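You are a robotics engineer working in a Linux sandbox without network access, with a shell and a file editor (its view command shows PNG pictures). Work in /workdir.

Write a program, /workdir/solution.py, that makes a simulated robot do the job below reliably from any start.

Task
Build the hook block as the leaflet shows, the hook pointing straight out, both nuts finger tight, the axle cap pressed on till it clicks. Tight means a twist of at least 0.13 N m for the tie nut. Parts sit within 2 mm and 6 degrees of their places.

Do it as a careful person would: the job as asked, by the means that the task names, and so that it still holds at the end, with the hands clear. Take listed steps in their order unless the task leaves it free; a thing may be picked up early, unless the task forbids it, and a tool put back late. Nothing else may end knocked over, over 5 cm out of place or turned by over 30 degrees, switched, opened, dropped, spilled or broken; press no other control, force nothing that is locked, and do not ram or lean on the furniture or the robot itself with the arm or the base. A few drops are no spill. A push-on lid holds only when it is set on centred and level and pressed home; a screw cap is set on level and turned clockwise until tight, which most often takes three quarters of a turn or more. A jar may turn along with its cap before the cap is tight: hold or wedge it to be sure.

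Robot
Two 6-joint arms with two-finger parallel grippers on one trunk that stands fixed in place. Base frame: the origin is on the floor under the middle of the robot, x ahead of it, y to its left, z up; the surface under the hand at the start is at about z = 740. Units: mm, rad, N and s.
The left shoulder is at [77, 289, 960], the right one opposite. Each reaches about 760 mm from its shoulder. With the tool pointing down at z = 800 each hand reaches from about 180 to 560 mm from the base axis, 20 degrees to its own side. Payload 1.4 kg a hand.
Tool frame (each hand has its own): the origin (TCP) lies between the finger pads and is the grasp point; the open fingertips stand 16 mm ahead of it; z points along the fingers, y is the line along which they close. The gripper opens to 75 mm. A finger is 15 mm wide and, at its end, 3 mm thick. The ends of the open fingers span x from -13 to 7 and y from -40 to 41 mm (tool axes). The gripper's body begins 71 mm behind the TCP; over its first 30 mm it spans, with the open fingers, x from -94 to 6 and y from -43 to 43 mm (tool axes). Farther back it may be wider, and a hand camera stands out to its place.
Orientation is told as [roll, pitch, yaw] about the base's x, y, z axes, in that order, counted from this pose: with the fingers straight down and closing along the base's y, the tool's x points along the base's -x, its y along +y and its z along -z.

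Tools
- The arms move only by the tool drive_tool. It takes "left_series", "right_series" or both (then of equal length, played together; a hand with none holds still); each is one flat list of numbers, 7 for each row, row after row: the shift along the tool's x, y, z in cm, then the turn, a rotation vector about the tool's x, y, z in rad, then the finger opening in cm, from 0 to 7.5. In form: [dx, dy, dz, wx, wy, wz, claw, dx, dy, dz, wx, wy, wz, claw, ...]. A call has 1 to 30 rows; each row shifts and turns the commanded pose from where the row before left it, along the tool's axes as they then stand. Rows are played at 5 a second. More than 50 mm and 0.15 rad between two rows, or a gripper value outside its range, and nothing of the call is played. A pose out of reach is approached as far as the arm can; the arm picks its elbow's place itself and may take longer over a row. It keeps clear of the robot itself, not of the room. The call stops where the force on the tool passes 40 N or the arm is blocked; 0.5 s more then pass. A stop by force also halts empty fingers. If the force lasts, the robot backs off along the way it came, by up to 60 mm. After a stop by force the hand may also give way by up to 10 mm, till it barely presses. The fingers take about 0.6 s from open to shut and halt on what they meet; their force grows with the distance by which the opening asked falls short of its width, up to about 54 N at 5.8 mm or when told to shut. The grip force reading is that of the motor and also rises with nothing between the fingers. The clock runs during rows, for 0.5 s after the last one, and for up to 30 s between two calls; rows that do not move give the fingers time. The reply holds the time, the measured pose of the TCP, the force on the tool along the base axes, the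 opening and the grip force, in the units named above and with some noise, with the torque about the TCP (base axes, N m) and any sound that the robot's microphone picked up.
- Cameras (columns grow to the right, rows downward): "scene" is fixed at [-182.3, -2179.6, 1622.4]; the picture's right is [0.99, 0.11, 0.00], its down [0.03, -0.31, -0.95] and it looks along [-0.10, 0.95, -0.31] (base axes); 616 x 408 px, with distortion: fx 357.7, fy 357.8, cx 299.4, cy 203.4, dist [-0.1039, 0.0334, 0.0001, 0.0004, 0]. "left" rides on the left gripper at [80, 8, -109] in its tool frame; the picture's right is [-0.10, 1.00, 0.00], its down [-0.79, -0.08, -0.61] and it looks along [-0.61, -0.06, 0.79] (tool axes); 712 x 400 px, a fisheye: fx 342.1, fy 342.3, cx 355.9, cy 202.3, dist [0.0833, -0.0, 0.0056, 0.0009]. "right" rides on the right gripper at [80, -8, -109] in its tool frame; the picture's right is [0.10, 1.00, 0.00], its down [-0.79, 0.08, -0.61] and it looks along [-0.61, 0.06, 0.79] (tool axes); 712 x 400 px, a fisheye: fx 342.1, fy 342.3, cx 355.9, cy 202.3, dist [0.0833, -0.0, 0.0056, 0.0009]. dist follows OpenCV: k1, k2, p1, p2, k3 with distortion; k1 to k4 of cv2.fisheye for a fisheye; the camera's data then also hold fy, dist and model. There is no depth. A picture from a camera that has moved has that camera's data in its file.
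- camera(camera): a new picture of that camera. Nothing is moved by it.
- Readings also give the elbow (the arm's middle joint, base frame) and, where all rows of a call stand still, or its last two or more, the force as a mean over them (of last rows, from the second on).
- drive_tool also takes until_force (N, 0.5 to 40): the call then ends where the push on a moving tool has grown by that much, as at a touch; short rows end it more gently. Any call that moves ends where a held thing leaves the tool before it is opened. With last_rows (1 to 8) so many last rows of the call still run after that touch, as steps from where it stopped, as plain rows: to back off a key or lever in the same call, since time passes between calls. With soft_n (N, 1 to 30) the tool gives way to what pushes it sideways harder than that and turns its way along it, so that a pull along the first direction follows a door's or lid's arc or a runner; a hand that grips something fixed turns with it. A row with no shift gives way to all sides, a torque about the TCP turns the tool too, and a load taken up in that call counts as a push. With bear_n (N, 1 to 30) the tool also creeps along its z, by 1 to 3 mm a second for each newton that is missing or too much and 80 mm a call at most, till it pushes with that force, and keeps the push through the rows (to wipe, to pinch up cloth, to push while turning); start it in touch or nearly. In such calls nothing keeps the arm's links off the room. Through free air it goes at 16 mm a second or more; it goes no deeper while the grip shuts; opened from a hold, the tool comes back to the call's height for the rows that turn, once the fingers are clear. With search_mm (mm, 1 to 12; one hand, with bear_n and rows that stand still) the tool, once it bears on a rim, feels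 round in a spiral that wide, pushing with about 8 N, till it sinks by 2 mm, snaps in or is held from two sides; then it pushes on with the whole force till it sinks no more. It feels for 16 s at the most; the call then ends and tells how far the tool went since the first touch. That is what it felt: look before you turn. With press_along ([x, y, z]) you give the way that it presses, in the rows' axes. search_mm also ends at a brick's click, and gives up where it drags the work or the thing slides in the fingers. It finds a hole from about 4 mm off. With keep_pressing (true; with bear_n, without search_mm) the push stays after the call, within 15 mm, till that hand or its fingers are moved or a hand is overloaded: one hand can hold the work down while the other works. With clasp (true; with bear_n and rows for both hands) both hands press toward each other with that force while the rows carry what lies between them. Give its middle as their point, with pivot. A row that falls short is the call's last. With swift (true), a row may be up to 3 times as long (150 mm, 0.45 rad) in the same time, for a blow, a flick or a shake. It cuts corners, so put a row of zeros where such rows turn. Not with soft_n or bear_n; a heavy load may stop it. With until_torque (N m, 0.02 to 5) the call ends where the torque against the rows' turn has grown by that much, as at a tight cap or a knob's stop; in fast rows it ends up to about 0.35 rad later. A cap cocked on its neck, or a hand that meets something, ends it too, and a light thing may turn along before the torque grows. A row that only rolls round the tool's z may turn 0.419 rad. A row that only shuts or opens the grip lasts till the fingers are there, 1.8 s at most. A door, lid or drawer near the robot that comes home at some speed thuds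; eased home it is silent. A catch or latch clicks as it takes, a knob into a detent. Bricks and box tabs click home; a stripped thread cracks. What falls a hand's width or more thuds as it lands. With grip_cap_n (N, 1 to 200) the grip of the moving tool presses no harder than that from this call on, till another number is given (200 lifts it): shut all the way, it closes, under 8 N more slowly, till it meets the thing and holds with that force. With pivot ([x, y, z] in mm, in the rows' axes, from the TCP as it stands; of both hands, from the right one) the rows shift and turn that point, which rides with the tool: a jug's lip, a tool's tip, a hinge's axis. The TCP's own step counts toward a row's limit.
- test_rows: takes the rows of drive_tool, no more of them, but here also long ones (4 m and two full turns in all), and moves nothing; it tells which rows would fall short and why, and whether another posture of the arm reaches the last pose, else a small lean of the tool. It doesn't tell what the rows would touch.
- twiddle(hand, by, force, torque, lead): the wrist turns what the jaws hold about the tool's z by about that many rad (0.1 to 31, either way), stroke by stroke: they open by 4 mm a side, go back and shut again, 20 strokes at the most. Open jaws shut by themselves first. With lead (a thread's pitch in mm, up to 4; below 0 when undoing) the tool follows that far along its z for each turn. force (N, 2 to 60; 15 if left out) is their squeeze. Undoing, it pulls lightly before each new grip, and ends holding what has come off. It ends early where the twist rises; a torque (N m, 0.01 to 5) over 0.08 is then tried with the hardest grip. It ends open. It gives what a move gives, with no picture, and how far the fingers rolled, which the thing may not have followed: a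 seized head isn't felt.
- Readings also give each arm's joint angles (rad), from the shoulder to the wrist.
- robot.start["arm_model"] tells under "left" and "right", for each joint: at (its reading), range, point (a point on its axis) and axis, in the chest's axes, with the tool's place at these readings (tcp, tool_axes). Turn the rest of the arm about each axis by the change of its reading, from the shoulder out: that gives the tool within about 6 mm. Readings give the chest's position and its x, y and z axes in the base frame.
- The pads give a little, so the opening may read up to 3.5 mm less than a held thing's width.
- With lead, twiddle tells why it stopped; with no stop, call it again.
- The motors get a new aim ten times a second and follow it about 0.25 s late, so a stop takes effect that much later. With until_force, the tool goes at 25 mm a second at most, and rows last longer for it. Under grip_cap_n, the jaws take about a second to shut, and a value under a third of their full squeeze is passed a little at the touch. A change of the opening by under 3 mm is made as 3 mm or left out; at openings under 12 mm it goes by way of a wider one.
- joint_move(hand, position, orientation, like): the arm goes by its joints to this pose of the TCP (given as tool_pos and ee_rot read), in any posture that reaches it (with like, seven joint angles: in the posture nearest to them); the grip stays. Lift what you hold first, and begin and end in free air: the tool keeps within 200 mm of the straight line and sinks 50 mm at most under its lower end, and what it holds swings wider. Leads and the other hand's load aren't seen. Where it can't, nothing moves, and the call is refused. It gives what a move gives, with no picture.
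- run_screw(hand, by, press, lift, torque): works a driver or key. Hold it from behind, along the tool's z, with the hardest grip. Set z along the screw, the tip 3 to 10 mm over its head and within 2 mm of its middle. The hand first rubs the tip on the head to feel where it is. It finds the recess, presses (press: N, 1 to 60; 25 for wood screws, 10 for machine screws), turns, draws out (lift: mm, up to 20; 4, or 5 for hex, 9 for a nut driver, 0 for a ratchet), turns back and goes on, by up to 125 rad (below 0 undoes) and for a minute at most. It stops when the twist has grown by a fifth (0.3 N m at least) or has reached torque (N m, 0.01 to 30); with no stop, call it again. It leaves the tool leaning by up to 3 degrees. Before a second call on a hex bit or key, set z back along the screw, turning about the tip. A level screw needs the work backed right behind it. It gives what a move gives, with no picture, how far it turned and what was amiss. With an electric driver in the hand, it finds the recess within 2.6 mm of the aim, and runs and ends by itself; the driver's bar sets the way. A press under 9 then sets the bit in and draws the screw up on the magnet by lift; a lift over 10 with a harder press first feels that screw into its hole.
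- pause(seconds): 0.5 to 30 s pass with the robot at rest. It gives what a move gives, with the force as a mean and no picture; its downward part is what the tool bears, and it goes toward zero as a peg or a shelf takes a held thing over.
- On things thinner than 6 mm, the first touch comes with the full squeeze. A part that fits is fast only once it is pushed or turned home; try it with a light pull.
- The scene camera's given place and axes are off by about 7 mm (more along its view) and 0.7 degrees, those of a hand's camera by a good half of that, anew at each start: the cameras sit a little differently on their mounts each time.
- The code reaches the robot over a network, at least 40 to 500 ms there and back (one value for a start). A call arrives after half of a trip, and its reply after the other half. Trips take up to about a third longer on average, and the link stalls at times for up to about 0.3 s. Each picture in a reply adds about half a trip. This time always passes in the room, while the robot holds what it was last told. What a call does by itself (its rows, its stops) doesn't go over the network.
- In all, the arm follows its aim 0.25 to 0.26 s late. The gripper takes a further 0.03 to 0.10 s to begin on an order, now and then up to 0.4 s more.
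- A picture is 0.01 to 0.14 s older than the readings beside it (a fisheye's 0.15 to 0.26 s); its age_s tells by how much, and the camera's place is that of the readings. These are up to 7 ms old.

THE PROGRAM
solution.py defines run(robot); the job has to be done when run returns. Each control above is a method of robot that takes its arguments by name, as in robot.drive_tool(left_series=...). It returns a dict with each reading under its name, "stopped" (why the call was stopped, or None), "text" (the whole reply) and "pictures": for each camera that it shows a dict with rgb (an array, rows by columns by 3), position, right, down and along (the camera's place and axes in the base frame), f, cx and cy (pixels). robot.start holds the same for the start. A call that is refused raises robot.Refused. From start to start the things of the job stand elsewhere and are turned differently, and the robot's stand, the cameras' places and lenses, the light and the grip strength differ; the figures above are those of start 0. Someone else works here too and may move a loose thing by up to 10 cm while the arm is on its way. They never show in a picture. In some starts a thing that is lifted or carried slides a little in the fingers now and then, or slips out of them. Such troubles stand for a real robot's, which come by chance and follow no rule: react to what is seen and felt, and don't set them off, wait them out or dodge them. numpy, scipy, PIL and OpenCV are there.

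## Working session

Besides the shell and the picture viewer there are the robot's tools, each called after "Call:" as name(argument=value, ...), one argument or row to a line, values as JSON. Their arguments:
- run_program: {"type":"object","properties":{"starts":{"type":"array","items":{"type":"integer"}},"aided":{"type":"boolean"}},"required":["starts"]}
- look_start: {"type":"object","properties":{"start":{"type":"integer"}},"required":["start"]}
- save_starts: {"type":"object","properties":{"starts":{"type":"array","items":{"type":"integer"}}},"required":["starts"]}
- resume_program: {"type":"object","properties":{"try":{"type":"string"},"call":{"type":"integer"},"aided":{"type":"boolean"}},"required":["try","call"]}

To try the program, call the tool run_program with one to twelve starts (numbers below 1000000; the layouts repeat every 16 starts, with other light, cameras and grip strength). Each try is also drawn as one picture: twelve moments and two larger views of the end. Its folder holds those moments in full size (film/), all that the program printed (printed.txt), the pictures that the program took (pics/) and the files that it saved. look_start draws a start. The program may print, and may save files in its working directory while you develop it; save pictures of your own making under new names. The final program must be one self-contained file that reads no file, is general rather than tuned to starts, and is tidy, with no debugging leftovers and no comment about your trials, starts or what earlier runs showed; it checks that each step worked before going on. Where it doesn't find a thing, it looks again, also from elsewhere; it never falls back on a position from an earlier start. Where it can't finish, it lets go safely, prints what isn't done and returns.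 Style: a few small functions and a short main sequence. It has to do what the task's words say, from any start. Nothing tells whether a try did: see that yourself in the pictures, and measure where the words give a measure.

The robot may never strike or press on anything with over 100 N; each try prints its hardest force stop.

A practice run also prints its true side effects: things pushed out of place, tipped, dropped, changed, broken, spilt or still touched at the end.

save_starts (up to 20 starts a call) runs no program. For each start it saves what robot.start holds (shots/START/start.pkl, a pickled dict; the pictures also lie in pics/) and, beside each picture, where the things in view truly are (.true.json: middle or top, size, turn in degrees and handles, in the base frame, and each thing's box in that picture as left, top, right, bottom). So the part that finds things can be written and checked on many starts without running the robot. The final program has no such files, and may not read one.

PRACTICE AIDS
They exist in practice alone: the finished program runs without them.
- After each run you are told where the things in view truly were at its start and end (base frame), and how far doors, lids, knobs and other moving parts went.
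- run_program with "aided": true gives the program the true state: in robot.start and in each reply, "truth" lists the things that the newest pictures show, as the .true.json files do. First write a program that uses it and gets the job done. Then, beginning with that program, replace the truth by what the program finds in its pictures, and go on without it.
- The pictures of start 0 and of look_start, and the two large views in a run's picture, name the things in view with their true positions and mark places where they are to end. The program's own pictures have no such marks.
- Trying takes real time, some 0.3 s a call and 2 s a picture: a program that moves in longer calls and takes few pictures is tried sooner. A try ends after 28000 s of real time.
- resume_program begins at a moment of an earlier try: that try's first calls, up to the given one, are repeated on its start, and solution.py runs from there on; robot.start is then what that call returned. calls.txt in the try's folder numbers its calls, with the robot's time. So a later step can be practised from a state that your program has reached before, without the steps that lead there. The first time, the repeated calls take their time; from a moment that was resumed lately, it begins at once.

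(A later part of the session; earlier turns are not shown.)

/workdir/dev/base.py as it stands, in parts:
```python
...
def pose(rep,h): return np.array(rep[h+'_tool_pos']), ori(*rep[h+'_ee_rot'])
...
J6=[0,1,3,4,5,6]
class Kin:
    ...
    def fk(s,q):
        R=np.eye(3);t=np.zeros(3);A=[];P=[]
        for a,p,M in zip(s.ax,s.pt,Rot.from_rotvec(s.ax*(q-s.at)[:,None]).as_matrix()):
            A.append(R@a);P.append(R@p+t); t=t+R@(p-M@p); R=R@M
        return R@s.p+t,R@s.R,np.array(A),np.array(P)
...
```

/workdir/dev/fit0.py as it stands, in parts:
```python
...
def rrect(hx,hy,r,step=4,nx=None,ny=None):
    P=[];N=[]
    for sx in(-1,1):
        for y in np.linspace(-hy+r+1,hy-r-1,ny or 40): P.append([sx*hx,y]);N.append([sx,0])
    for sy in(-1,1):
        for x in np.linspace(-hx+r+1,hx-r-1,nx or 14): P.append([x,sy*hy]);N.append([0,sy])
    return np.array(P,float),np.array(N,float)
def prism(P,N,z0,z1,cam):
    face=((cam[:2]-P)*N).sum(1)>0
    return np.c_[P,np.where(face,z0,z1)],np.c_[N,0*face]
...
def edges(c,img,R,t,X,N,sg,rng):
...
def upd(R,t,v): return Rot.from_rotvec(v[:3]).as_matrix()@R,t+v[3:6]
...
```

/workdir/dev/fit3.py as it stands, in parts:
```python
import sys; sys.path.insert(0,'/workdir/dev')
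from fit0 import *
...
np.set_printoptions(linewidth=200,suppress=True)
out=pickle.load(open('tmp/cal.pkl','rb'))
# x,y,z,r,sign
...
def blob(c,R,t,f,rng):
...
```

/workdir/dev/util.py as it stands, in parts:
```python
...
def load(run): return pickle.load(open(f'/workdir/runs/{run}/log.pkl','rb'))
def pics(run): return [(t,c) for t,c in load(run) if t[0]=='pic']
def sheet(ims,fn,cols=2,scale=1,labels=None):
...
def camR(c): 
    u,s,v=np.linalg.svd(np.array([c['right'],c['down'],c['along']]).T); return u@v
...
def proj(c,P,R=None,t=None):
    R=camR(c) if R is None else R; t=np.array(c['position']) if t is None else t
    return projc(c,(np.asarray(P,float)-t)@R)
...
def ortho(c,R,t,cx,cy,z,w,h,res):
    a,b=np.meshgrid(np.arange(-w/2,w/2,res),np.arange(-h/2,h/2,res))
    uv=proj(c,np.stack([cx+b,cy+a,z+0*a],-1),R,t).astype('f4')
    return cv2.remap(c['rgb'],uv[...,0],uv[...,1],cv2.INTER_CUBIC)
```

View /workdir/tmp/a.png

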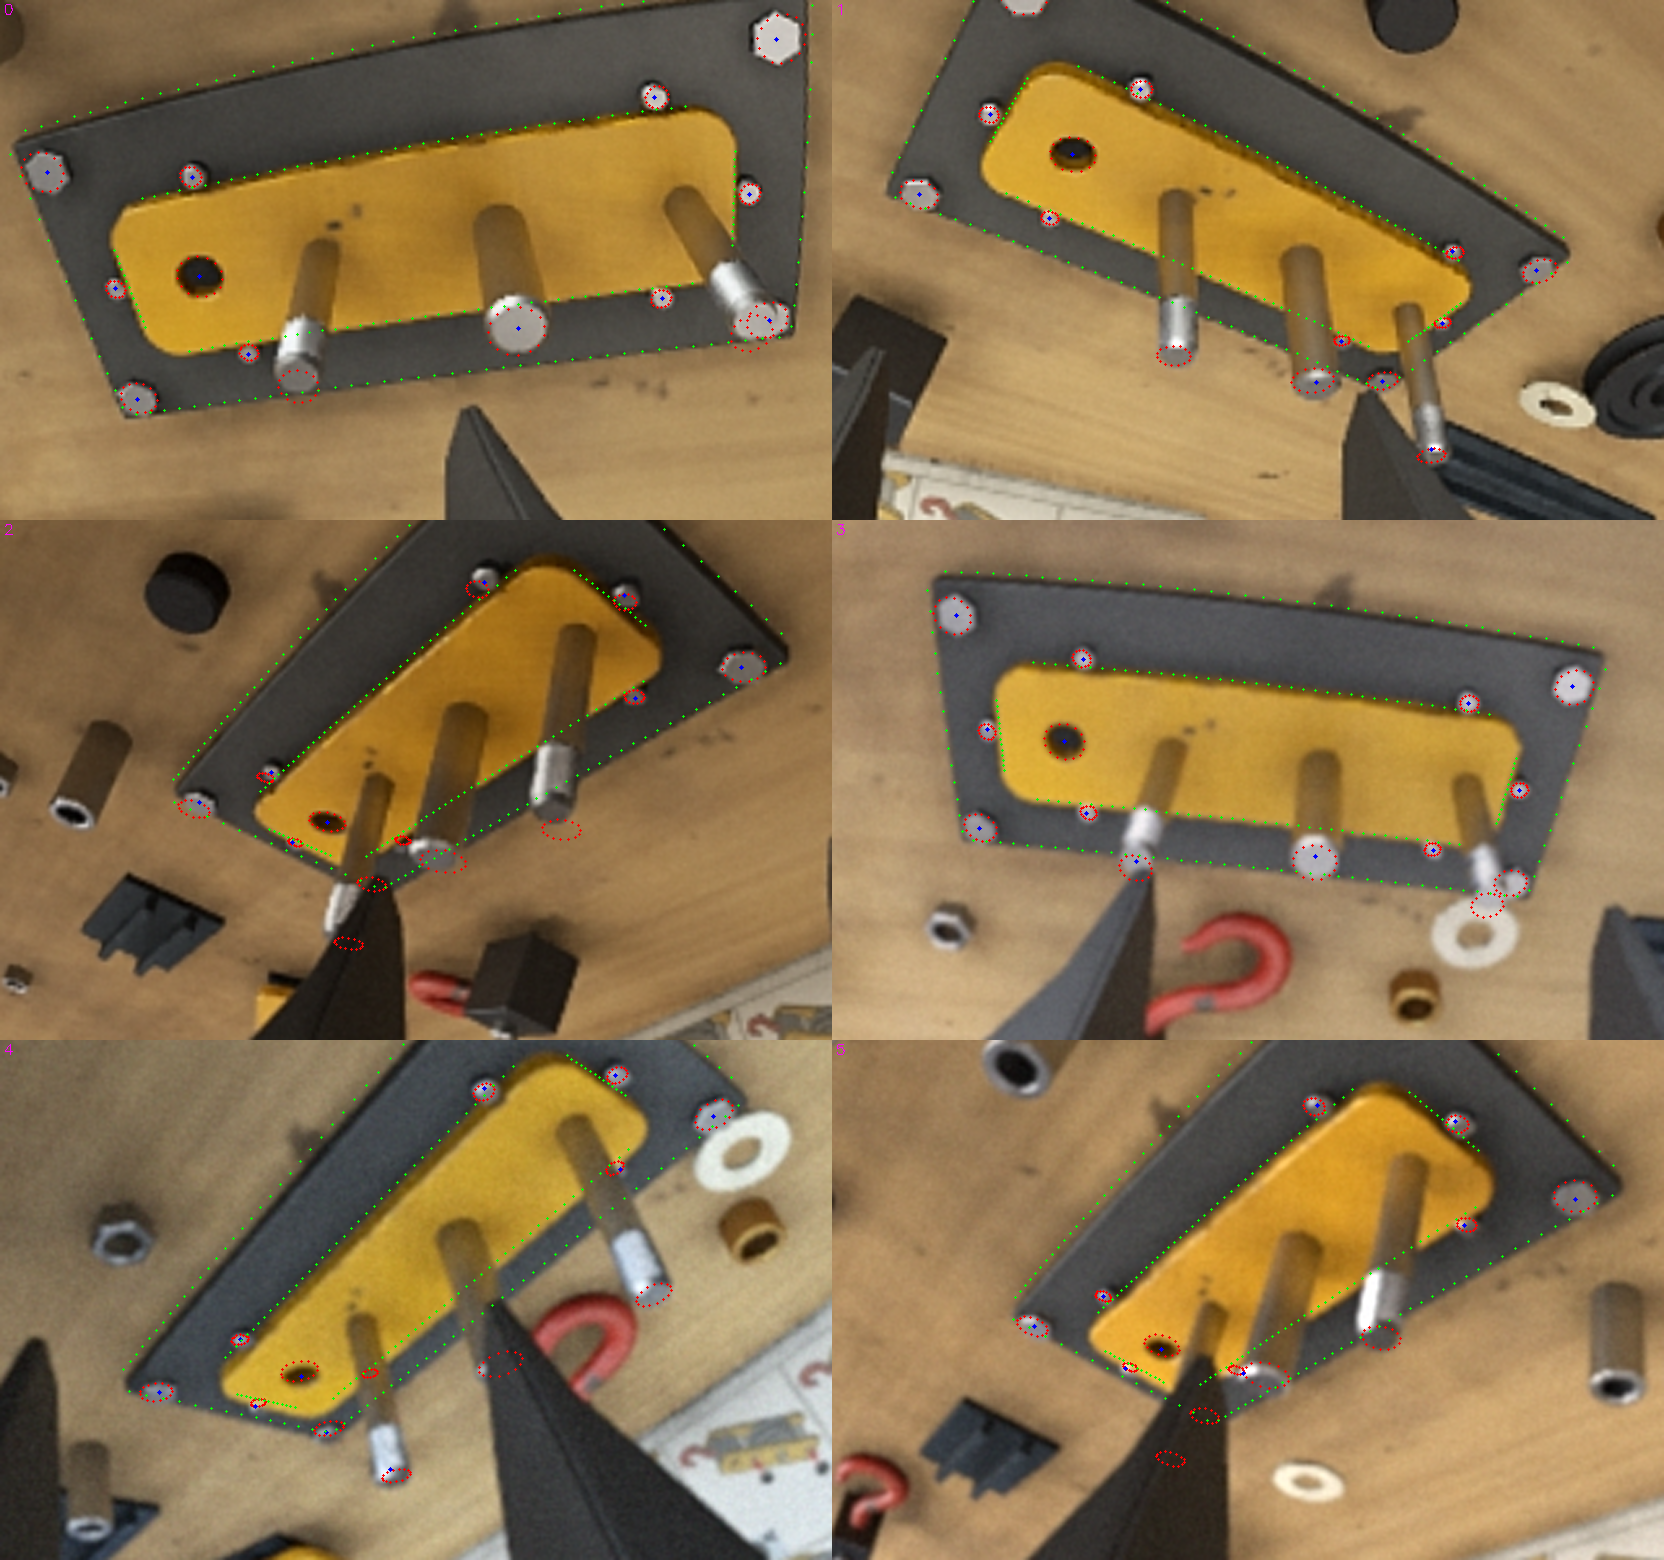

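```bash
cd /workdir; cat > dev/fit4.py <<'EOF'
import sys; sys.path.insert(0,'/workdir/dev')
from fit0 import *
from fit3 import blob
from base import *
np.set_printoptions(linewidth=200,suppress=True)
out=pickle.load(open('tmp/cal.pkl','rb'))
names='hx hy zp zb cx cy zcb bx by bz px py1 py2 pe pz hole'.split()
g=np.array([55.5,118,8,0,27,94,8,45.3,108.1,13,32.5,-62.5,72.5,99.7,14,-70.])
def geo(g,cam):
    hx,hy,zp,zb,cx,cy,zcb,bx,by,bz,px,py1,py2,pe,pz,hole=g
    P,N=rrect(hx,hy,3,ny=24,nx=12); a=prism(P,N,zb,zp,cam)
    P,N=rrect(cx,cy,12,ny=24,nx=6); b=prism(P,N,zcb,16,cam)
    F=np.array([[sx*bx,sy*by,bz,6.8,1] for sx in(-1,1) for sy in(-1,1)]+[[sx*px,y,pz,3.2,1] for sx in(-1,1) for y in(py1,py2)]+[[0,-pe,pz,3.2,1],[0,pe,pz,3.2,1],[0,hole,16,7.5,-1]])
    return np.vstack([a[0],b[0]]),np.vstack([a[1],b[1]]),np.r_[np.ones(len(a[0])),-np.ones(len(b[0]))],F
V=[]
for key,L in out.items():
    for c,J,R,t,D,e in L:
        c['imB']=c['rgb'][...,2].astype('f4'); c['imR']=c['rgb'][...,0].astype('f4')
        if t[2]/np.linalg.norm(t)>.72: V.append([key,c,J,R,t])
print(len(V))
free=[0,1,2,3,4,6,7,8,9,10,11,12,13,14,15]
for rng in [6,4,3,2,2,2]:
    D=[]
    for key,c,J,R,t in V:
        X,N,sg,F=geo(g,t); m,n,ok=edges(c,c['imR'],R,t,X,N,sg,rng)
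        B=[blob(c,R,t,f,rng) for f in F]; bk=np.array([b is not None for b in B]); D.append((m,n,ok,bk,np.array([b for b in B if b is not None]).reshape(-1,2),t.copy()))
    def res(i,g,v):
        key,c,J,R,t=V[i]; m,n,ok,bk,B,t0=D[i]; X,N,sg,F=geo(g,t0); R,t=upd(R,t,v)
        return np.r_[((proj(c,X[ok],R,t)-m[ok])*n[ok]).sum(1),(proj(c,F[bk,:3],R,t)-B).ravel()],np.r_[np.ones(ok.sum()),np.ones(B.size)*4]
    for it in range(4):
        H=np.eye(len(free))*1e-3;b=np.zeros(len(free));blk=[];E=[];EB=[]
        for i in range(len(V)):
            r,w=res(i,g,np.zeros(6)); E.append(abs(r[w==1]));EB.append(abs(r[w>1])); w=w/(1+(r/(rng/5))**2)
            A=np.array([(res(i,g+np.eye(16)[k]*1e-3,np.zeros(6))[0]-r)/1e-3 for k in free]).T
            C=np.array([(res(i,g,np.eye(6)[k]*1e-5)[0]-r)/1e-5 for k in range(6)]).T
            Ci=np.linalg.inv(C.T@(C*w[:,None])+np.diag([100]*3+[1e-3]*3)); AC=A.T@(C*w[:,None])
            H+=A.T@(A*w[:,None])-AC@Ci@AC.T; b+=A.T@(w*r)-AC@Ci@(C.T@(w*r)); blk.append((Ci,AC,C.T@(w*r)))
        dg=-np.linalg.solve(H,b); g[free]+=dg
        for v,(Ci,AC,cr) in zip(V,blk): v[3],v[4]=upd(v[3],v[4],-Ci@(cr+AC.T@dg))
    print(dict(zip(names,g.round(2).tolist())),np.median(np.concatenate(E)).round(3),np.median(np.concatenate(EB)).round(3))
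o={}
for (key,c,J,R,t),(m,n,ok,bk,B,t0) in zip(V,D):
    del c['imB'],c['imR']; X,N,sg,F=geo(g,t0)
    o.setdefault(key,[]).append((c,J,R,t,(X[ok],m[ok],n[ok],sg[ok]),0))
pickle.dump(o,open('tmp/cal4.pkl','wb'))
EOF
time python3 dev/fit4.py; sed -i "s#tmp/cal.pkl#tmp/cal4.pkl#" dev/fit2.py; python3 dev/fit2.py
```

```text
85
{'hx': 55.05, 'hy': 118.05, 'zp': 7.34, 'zb': 2.42, 'cx': 27.06, 'cy': 94.0, 'zcb': 15.07, 'bx': 43.87, 'by': 107.02, 'bz': 12.52, 'px': 31.8, 'py1': -62.03, 'py2': 71.93, 'pe': 98.72, 'pz': 13.31, 'hole': -68.97} 0.237 0.212
{'hx': 55.06, 'hy': 118.02, 'zp': 7.34, 'zb': 2.47, 'cx': 27.05, 'cy': 94.0, 'zcb': 15.34, 'bx': 43.86, 'by': 107.01, 'bz': 12.64, 'px': 31.76, 'py1': -62.08, 'py2': 71.87, 'pe': 98.69, 'pz': 13.39, 'hole': -69.0} 0.2 0.193
{'hx': 55.06, 'hy': 118.02, 'zp': 7.34, 'zb': 2.48, 'cx': 27.05, 'cy': 94.0, 'zcb': 15.42, 'bx': 43.86, 'by': 107.01, 'bz': 12.64, 'px': 31.74, 'py1': -62.08, 'py2': 71.86, 'pe': 98.67, 'pz': 13.42, 'hole': -68.99} 0.189 0.19
{'hx': 55.07, 'hy': 118.01, 'zp': 7.32, 'zb': 2.47, 'cx': 27.04, 'cy': 94.0, 'zcb': 15.43, 'bx': 43.86, 'by': 107.01, 'bz': 12.63, 'px': 31.74, 'py1': -62.08, 'py2': 71.85, 'pe': 98.65, 'pz': 13.44, 'hole': -69.01} 0.178 0.184
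{'hx': 55.06, 'hy': 118.01, 'zp': 7.32, 'zb': 2.47, 'cx': 27.04, 'cy': 94.0, 'zcb': 15.43, 'bx': 43.85, 'by': 107.01, 'bz': 12.63, 'px': 31.73, 'py1': -62.08, 'py2': 71.84, 'pe': 98.65, 'pz': 13.44, 'hole': -69.0} 0.178 0.193
{'hx': 55.07, 'hy': 118.01, 'zp': 7.32, 'zb': 2.49, 'cx': 27.04, 'cy': 94.0, 'zcb': 15.44, 'bx': 43.85, 'by': 107.01, 'bz': 12.64, 'px': 31.73, 'py1': -62.09, 'py2': 71.84, 'pe': 98.65, 'pz': 13.45, 'hole': -69.0} 0.176 0.192
0 right off [-0.3  2.5 -1.   1.3  0.6 -0.3] mount [ 0.1 -0.1 -0. ] [-2.6  2.2  4.9] comp [-0.1  -0.07  0.66 -0.63]
   median abs res: deg [0.26 0.32 0.16] mm [1.2 0.8 1. ] px 0.75
    [ 0.42  1.25 -2.11  1.31  0.28  0.18] [-1  1 -1  1 -1 -1] [ 0.   13.66  6.45  0.13  0.1  -0.  ] 0.5
    [ 0.31 -0.14  0.09 -0.15  0.37  0.2 ] [ 1 -1  1 -1  1 -1] [ 0.   11.47  6.27  0.15  0.03 -0.  ] 0.9
    [ 0.26  0.29 -0.06 -0.15  0.21 -0.26] [ 1  1 -1 -1  1  1] [ 0.   12.79  6.88  0.58 -0.06 -0.01] 0.8
    [ 0.27 -0.39  0.58 -0.5   0.16  0.1 ] [-1 -1  1  1  1 -1] [ 0.   10.9   6.25  0.03 -0.08  0.  ] 0.6
    [ 0.21 -0.71  1.1  -0.81  0.41  0.29] [ 1 -1  1 -1  1 -1] [ 0.    8.79  6.27  0.11 -0.12  0.01] 0.8
    [ 0.42 -0.35  0.65 -0.45  0.6   0.22] [-1  1 -1  1 -1 -1] [ 0.   10.28  6.54  0.25  0.02 -0.  ] 0.7
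    [0.27 0.13 0.09 0.02 0.66 0.06] [ 1  1 -1 -1 -1  1] [ 0.   11.44  6.63  0.33  0.1  -0.01] 1.6
    [ 0.41 -0.48  0.87 -0.67  0.43  0.1 ] [-1 -1  1 -1  1 -1] [ 0.   10.48  6.45  0.28 -0.06  0.  ] 0.6
    [ 0.03  0.01  0.59 -0.33  0.53  0.  ] [ 1  1 -1  1  0 -1] [ 0.   12.71  6.3   0.01 -0.07  0.  ] 2.0
    [-0.16  0.23 -0.44  0.37  0.02 -0.21] [-1 -1  1 -1 -1 -1] [ 0.   11.93  6.25  0.02  0.   -0.  ] 0.9
    [ 0.11  0.71 -1.16  0.69 -0.17 -0.05] [-1  1 -1  1  1 -1] [ 0.   13.13  6.28 -0.02 -0.1   0.  ] 1.0
    [ 0.02 -0.47  1.25 -0.83  0.52 -0.27] [ 1 -1  1 -1 -1  1] [ 0.    9.97  6.19  0.27 -0.07  0.  ] 1.9
    [ 0.05  0.43 -0.74  0.58 -0.03 -0.07] [-1  1 -1  1 -1 -1] [ 0.   12.1   6.23  0.09  0.08 -0.  ] 0.3
    [ 0.09 -0.21  0.28 -0.27 -0.13 -0.08] [-1 -1  1 -1 -1 -1] [ 0.    8.44  6.54  0.45  0.13 -0.  ] 0.7
0 left off [ 0.8  0.8  0.9 -0.3  2.8 -0.7] mount [-0.1  0.1  0.2] [-0.6 -1.  -3.3] comp [-0.02 -0.2   0.65  0.43]
   median abs res: deg [0.07 0.26 0.12] mm [1.1 0.4 1.1] px 0.69
6 right off [-0.2  0.3 -2.7 -0.4  0.5  0.5] mount [ 0.3 -0.1 -0.1] [ 0.5 -1.8 -1.9] comp [-0.01  0.51  0.29 -0.25]
   median abs res: deg [0.23 0.28 0.16] mm [1.5 1.  1.4] px 1.09
6 left off [-1.1  1.2 -2.2  2.3 -1.8  0.7] mount [-0.2 -0.5 -0.3] [-1.3 -2.  -0.3] comp [0.02 0.05 2.15 4.73]
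   median abs res: deg [0.26 0.93 0.3 ] mm [2.1 2.2 4.1] px 1.26
13 right off [  0.  -13.1  10.7 -11.7  -1.4   1.3] mount [-0.3 -0.6 -0.4] [1.3 5.9 2.1] comp [ 0.51  0.14 -0.21  6.08]
   median abs res: deg [0.84 0.42 0.57] mm [2.5 5.2 2.9] px 1.37
13 left off [ 0.3  4.  -1.4  2.6  2.9 -0.9] mount [ 0.4 -0.3 -0.2] [ 1.6  3.  -0.7] comp [-0.11 -0.26  0.95  0.4 ]
   median abs res: deg [0.18 0.31 0.42] mm [0.9 1.6 1.6] px 0.97
    [-0.28 -1.36  2.53 -1.41  0.12 -0.66] [ 1  1 -1  1 -1  1] [ 0.   13.53  6.26 -0.05 -0.02 -0.  ] 1.5
    [-0.52 -0.42  0.78 -0.3  -0.41 -0.66] [-1 -1  1 -1 -1 -1] [ 0.   12.06  6.6   0.29  0.09 -0.  ] 0.9
    [-0.16 -1.29  2.45 -1.43  0.06 -0.59] [ 1  1  1 -1  1  1] [ 0.   12.4   6.5   0.31  0.03 -0.  ] 1.6
    [-0.01 -0.53  1.24 -0.96  0.12 -0.33] [-1  1 -1 -1 -1  1] [ 0.   13.24  6.86  0.57  0.06 -0.  ] 0.6
    [-0.09 -0.26  0.46 -0.56 -0.35 -0.39] [-1 -1  1 -1  1 -1] [ 0.   12.16  6.8   0.55 -0.07  0.  ] 1.0
    [ 0.2  -0.38  0.96 -0.93  0.07 -0.28] [ 1  1 -1  1 -1  1] [ 0.   13.53  6.82  0.51  0.07 -0.  ] 1.2
    [ 0.08  0.43 -0.83  0.22 -0.43 -0.13] [-1  1 -1  1  1 -1] [ 0.   14.07  6.63  0.33  0.01 -0.  ] 2.5
    [ 0.11  0.31 -0.47  0.01 -0.25 -0.42] [ 1 -1  1  1  1  1] [ 0.   13.42  6.48  0.17 -0.07  0.  ] 1.7
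    [ 0.04 -0.89  2.22 -2.01  0.16 -0.74] [ 1 -1  1 -1  1  1] [ 0.   12.66  7.    0.73 -0.1  -0.  ] 0.8
    [ 0.27  0.08  0.34 -0.38  0.54 -0.26] [-1  1 -1  1 -1  1] [ 0.   14.53  6.52  0.41  0.01 -0.  ] 0.8
    [ 0.05 -0.27  0.98 -0.95  0.31 -0.5 ] [ 1 -1  1 -1  1  1] [ 0.   13.74  6.87  0.56 -0.01 -0.  ] 0.9
    [-0.01 -0.77  1.12 -0.89  0.24 -0.36] [-1 -1  1 -1  1  1] [ 0.   10.77  6.51  0.45 -0.05 -0.  ] 1.0
    [ 0.02 -0.69  1.11 -0.98  0.08 -0.41] [-1 -1  1  1 -1  1] [ 0.    9.78  6.4   0.31  0.05 -0.  ] 0.6
real	0m14.171s
user	0m13.900s
sys	0m0.444s
```

```bash
cd /workdir
cat > tmp/v.py <<'EOF'
import sys; sys.path.insert(0,'/workdir/dev')
from fit0 import *
o=pickle.load(open('tmp/cal4.pkl','rb'))
V=[v for k in o for v in o[k] if len(v[4][0])>85]
print(len(V))
ims=[]
for z in [74,76,78,80,83]:
    st=np.array([ortho(c,R,t,0,24,z,140,26,.1) for c,J,R,t,D,e in V]); im=np.median(st,0).astype('u1')
    im[::50,::5]=[255,0,255]; im[::5,::50]=[255,0,255]
    ims.append(im)
sheet(ims,'tmp/a.png',1,labels=[74,76,78,80,83])
EOF
python3 tmp/v.py
```

```text
81
```

View /workdir/tmp/a.png

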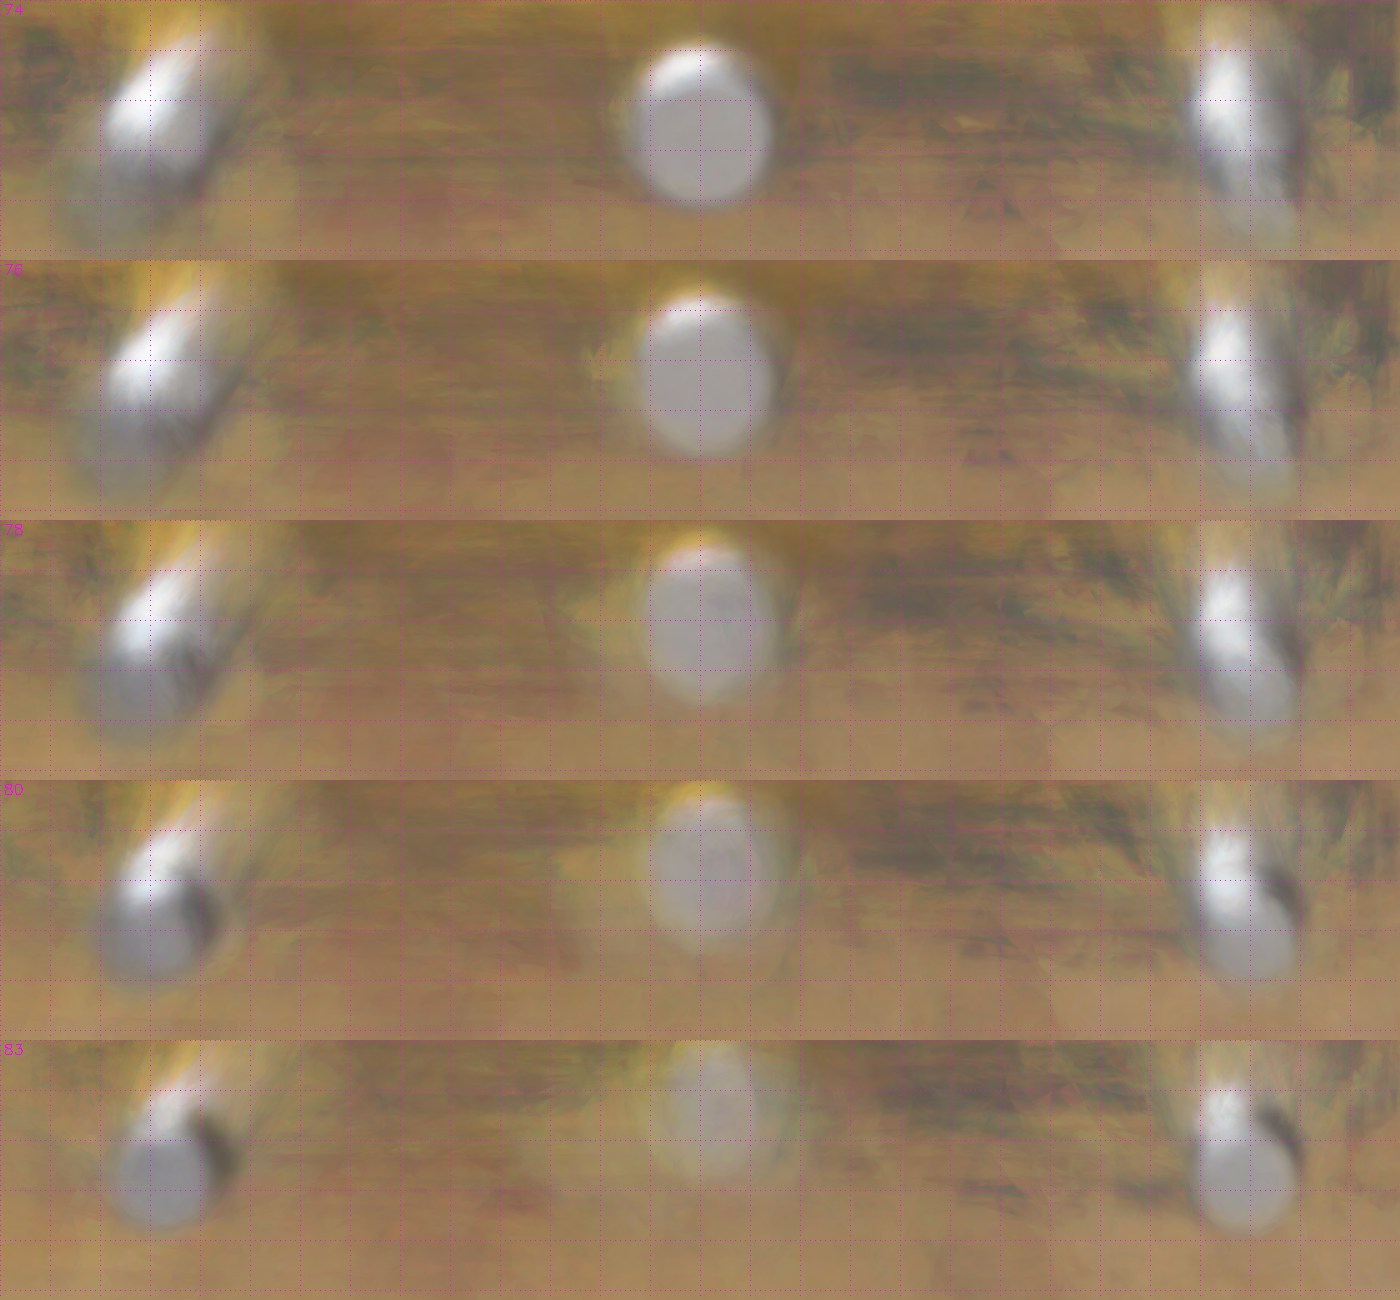

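```bash
cd /workdir
cat > tmp/v.py <<'EOF'
import sys; sys.path.insert(0,'/workdir/dev')
from util import *
from base import *
P=pics('004_start0')
ims=[]
for c,w in [(P[13][1],74.9),(P[2][1],24.8),(P[3][1],0),(P[23][1],74.9)]:
    h='right' if c is not P[23][1] else 'left'
    p,R=pose(c['rep'],h); s=3.3; x0,y0=230,130
    im=cv2.resize((255*(c['rgb'][y0:y0+150,x0:x0+260]/255.)**.7).astype('u1'),None,fx=s,fy=s,interpolation=cv2.INTER_CUBIC)
    tp=lambda u:tuple(int(v) for v in np.round((u-[x0,y0]+.5)*s-.5))
    for sg in(-1,1):
        for k in range(0,40,5):
            for X,col in [([6.5,w/2,16-k],(255,0,0)),([-4.5-k,w/2,16-k],(0,255,0)),([6.5,w/2+2.5+k*.28,16-k],(0,0,255))]:
                cv2.circle(im,tp(proj(c,p+R@(np.array(X)*[1,sg,1]))),2,col,-1)
    ims.append(im)
sheet(ims,'tmp/a.png',2)
for s in range(16):
    d=pickle.load(open(f'shots/{s}/start.pkl','rb'))
    for h in['left','right']:
        p,R=pose(d,h);c=d['pictures'][h]; print(s,h,(R.T@(c['position']-p)).round(1),(R.T@c['along']).round(3),c['f'],c['cx'],c['cy'],c['dist'][0],end=' | ')
    print()
    if s>4:break
EOF
python3 tmp/v.py
```

```text
0 left [  81.3    7.7 -109.6] [-0.609 -0.06   0.791] 342.1 355.9 202.3 0.0833 | 0 right [  79.8   -7.  -108.7] [-0.608  0.06   0.792] 342.1 355.9 202.3 0.0833 | 
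1 left [  81.8    7.5 -109.6] [-0.61  -0.061  0.79 ] 342.1 355.9 202.3 0.0833 | 1 right [  80.2   -7.3 -108.9] [-0.609  0.059  0.791] 342.1 355.9 202.3 0.0833 | 
2 left [  79.4    8.7 -109.7] [-0.608 -0.062  0.791] 342.1 355.9 202.3 0.0833 | 2 right [  79.7   -8.2 -108.9] [-0.609  0.058  0.791] 342.1 355.9 202.3 0.0833 | 
3 left [  78.8    8.4 -109.7] [-0.609 -0.063  0.791] 342.1 355.9 202.3 0.0833 | 3 right [  80.2   -8.2 -109.1] [-0.609  0.058  0.791] 342.1 355.9 202.3 0.0833 | 
4 left [  79.6    9.3 -109.3] [-0.609 -0.06   0.791] 342.1 355.9 202.3 0.0833 | 4 right [  79.5   -8.5 -108.5] [-0.608  0.059  0.791] 342.1 355.9 202.3 0.0833 | 
5 left [  80.     8.7 -109.9] [-0.609 -0.058  0.791] 342.1 355.9 202.3 0.0833 | 5 right [  79.7   -8.  -108.8] [-0.61   0.061  0.79 ] 342.1 355.9 202.3 0.0833 | 
```

View /workdir/tmp/a.png

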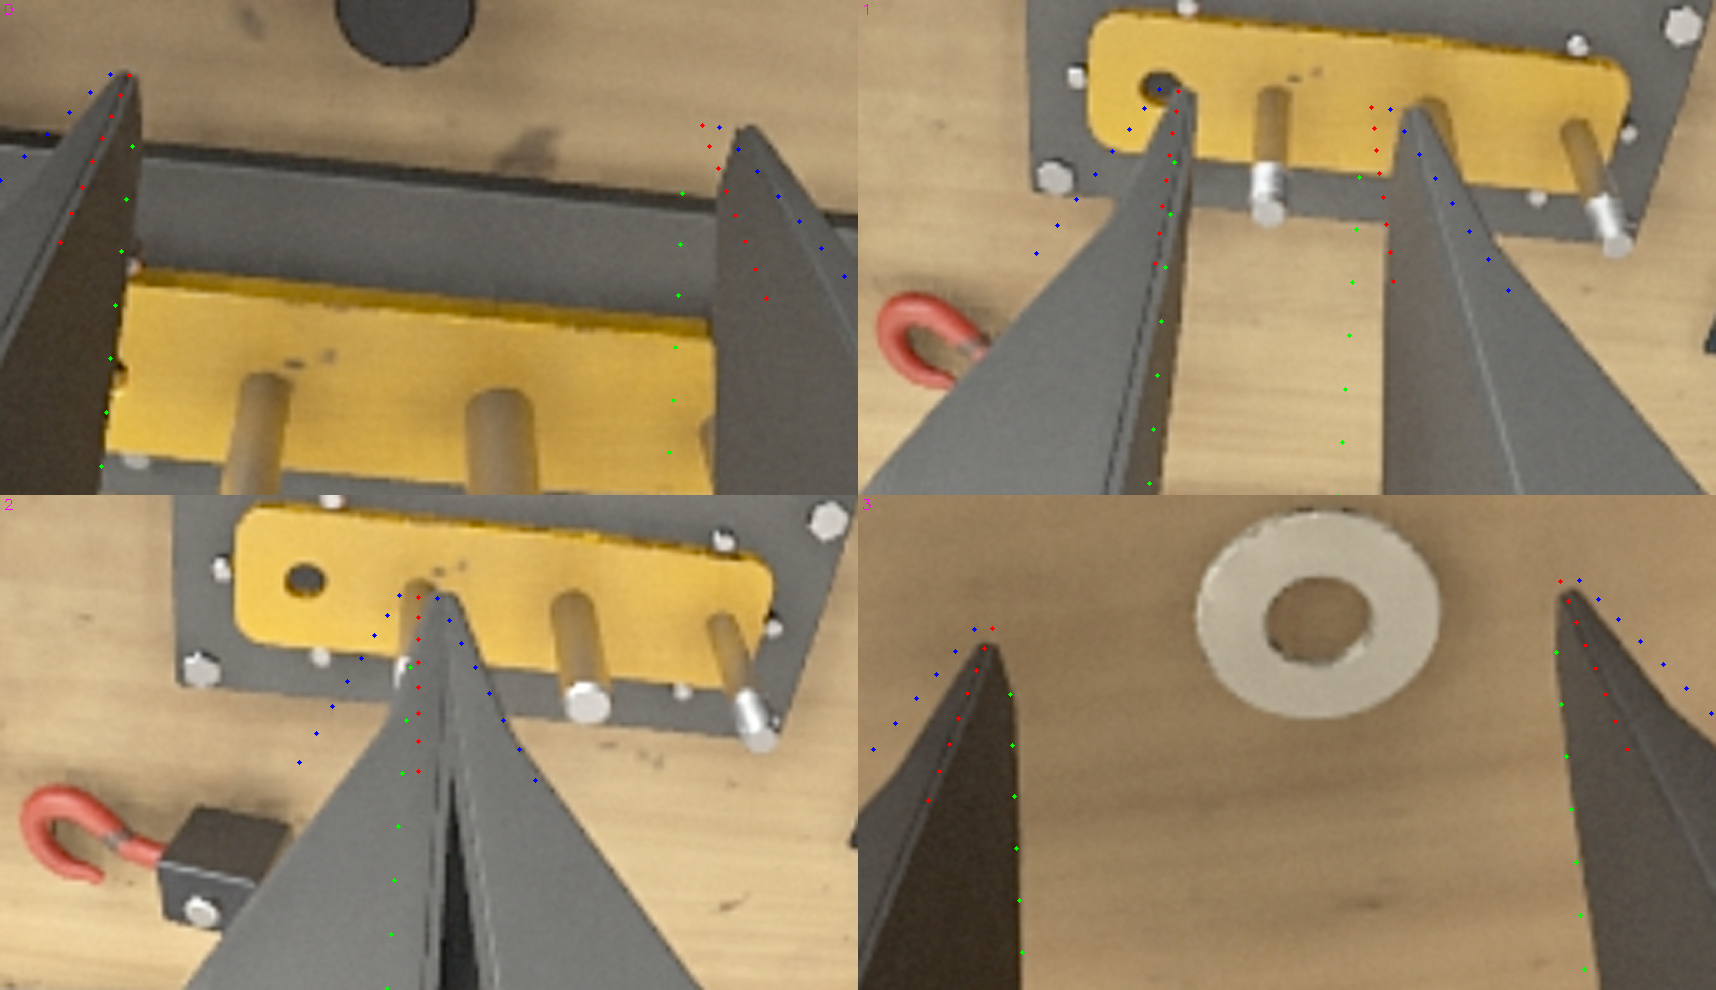

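```bash
cd /workdir; cat > tmp/v.py <<'EOF'
import sys; sys.path.insert(0,'/workdir/dev')
from util import *
from base import *
np.set_printoptions(linewidth=200,suppress=True)
for s in [0,6,13]:
  st=pickle.load(open(f'shots/{s}/start.pkl','rb'))
  for h in ['right','left']:
    K=Kin(st,h);E=[];M=[]
    for t,c in pics(f'005_start{s}'):
        if t[1]!=h: continue
        p,R=pose(c['rep'],h); q=np.array(c['rep'][h+'_joint angles'])[J6]; pf,Rf,_,_=K.fk(q)
        E.append(np.r_[pf-p,np.degrees(Rot.from_matrix(Rf@R.T).as_rotvec())]); M.append(np.r_[R.T@(c['position']-p),np.degrees(Rot.from_matrix(R.T@camR(c)).as_euler('xyz'))])
    print(s,h,'fk-read',np.mean(E,0).round(2),np.std(E,0).round(2),'mount',np.mean(M,0).round(2),np.std(M,0).round(2),c['age_s'])
EOF
python3 tmp/v.py
```

```text
0 right fk-read [-0.21 -0.11  0.12 -0.01  0.03 -0.  ] [0.23 0.26 0.3  0.05 0.06 0.06] mount [  80.05   -7.46 -108.88  -37.67   -0.02   84.34] [0.41 0.29 0.29 0.06 0.08 0.05] 0.253
0 left fk-read [-0.33 -0.14  0.09  0.    0.01 -0.03] [0.25 0.25 0.24 0.05 0.05 0.07] mount [  80.68    7.36 -109.82  -37.71   -0.03   95.52] [0.49 0.65 0.37 0.07 0.06 0.04] 0.253
6 right fk-read [-0.02 -0.06  0.06 -0.01  0.04  0.01] [0.25 0.19 0.21 0.05 0.05 0.06] mount [  80.44   -8.14 -108.9   -37.72    0.05   84.39] [0.33 0.28 0.22 0.07 0.05 0.05] 0.244
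6 left fk-read [ 0.12  0.06  0.17 -0.   -0.02  0.01] [0.3  0.24 0.22 0.05 0.07 0.06] mount [  79.39    8.09 -109.41  -37.7     0.     95.58] [0.34 0.7  0.31 0.04 0.06 0.04] 0.244
13 right fk-read [ 0.09 -0.08  0.02  0.01  0.01  0.02] [0.18 0.28 0.31 0.05 0.07 0.06] mount [  80.66   -7.6  -108.77  -37.76    0.02   84.34] [0.36 0.45 0.38 0.07 0.06 0.06] 0.195
13 left fk-read [-0.   -0.05  0.13  0.    0.01  0.02] [0.23 0.3  0.28 0.06 0.05 0.05] mount [  79.59    7.01 -109.49  -37.73    0.05   95.53] [0.79 0.49 0.63 0.06 0.07 0.06] 0.195
```

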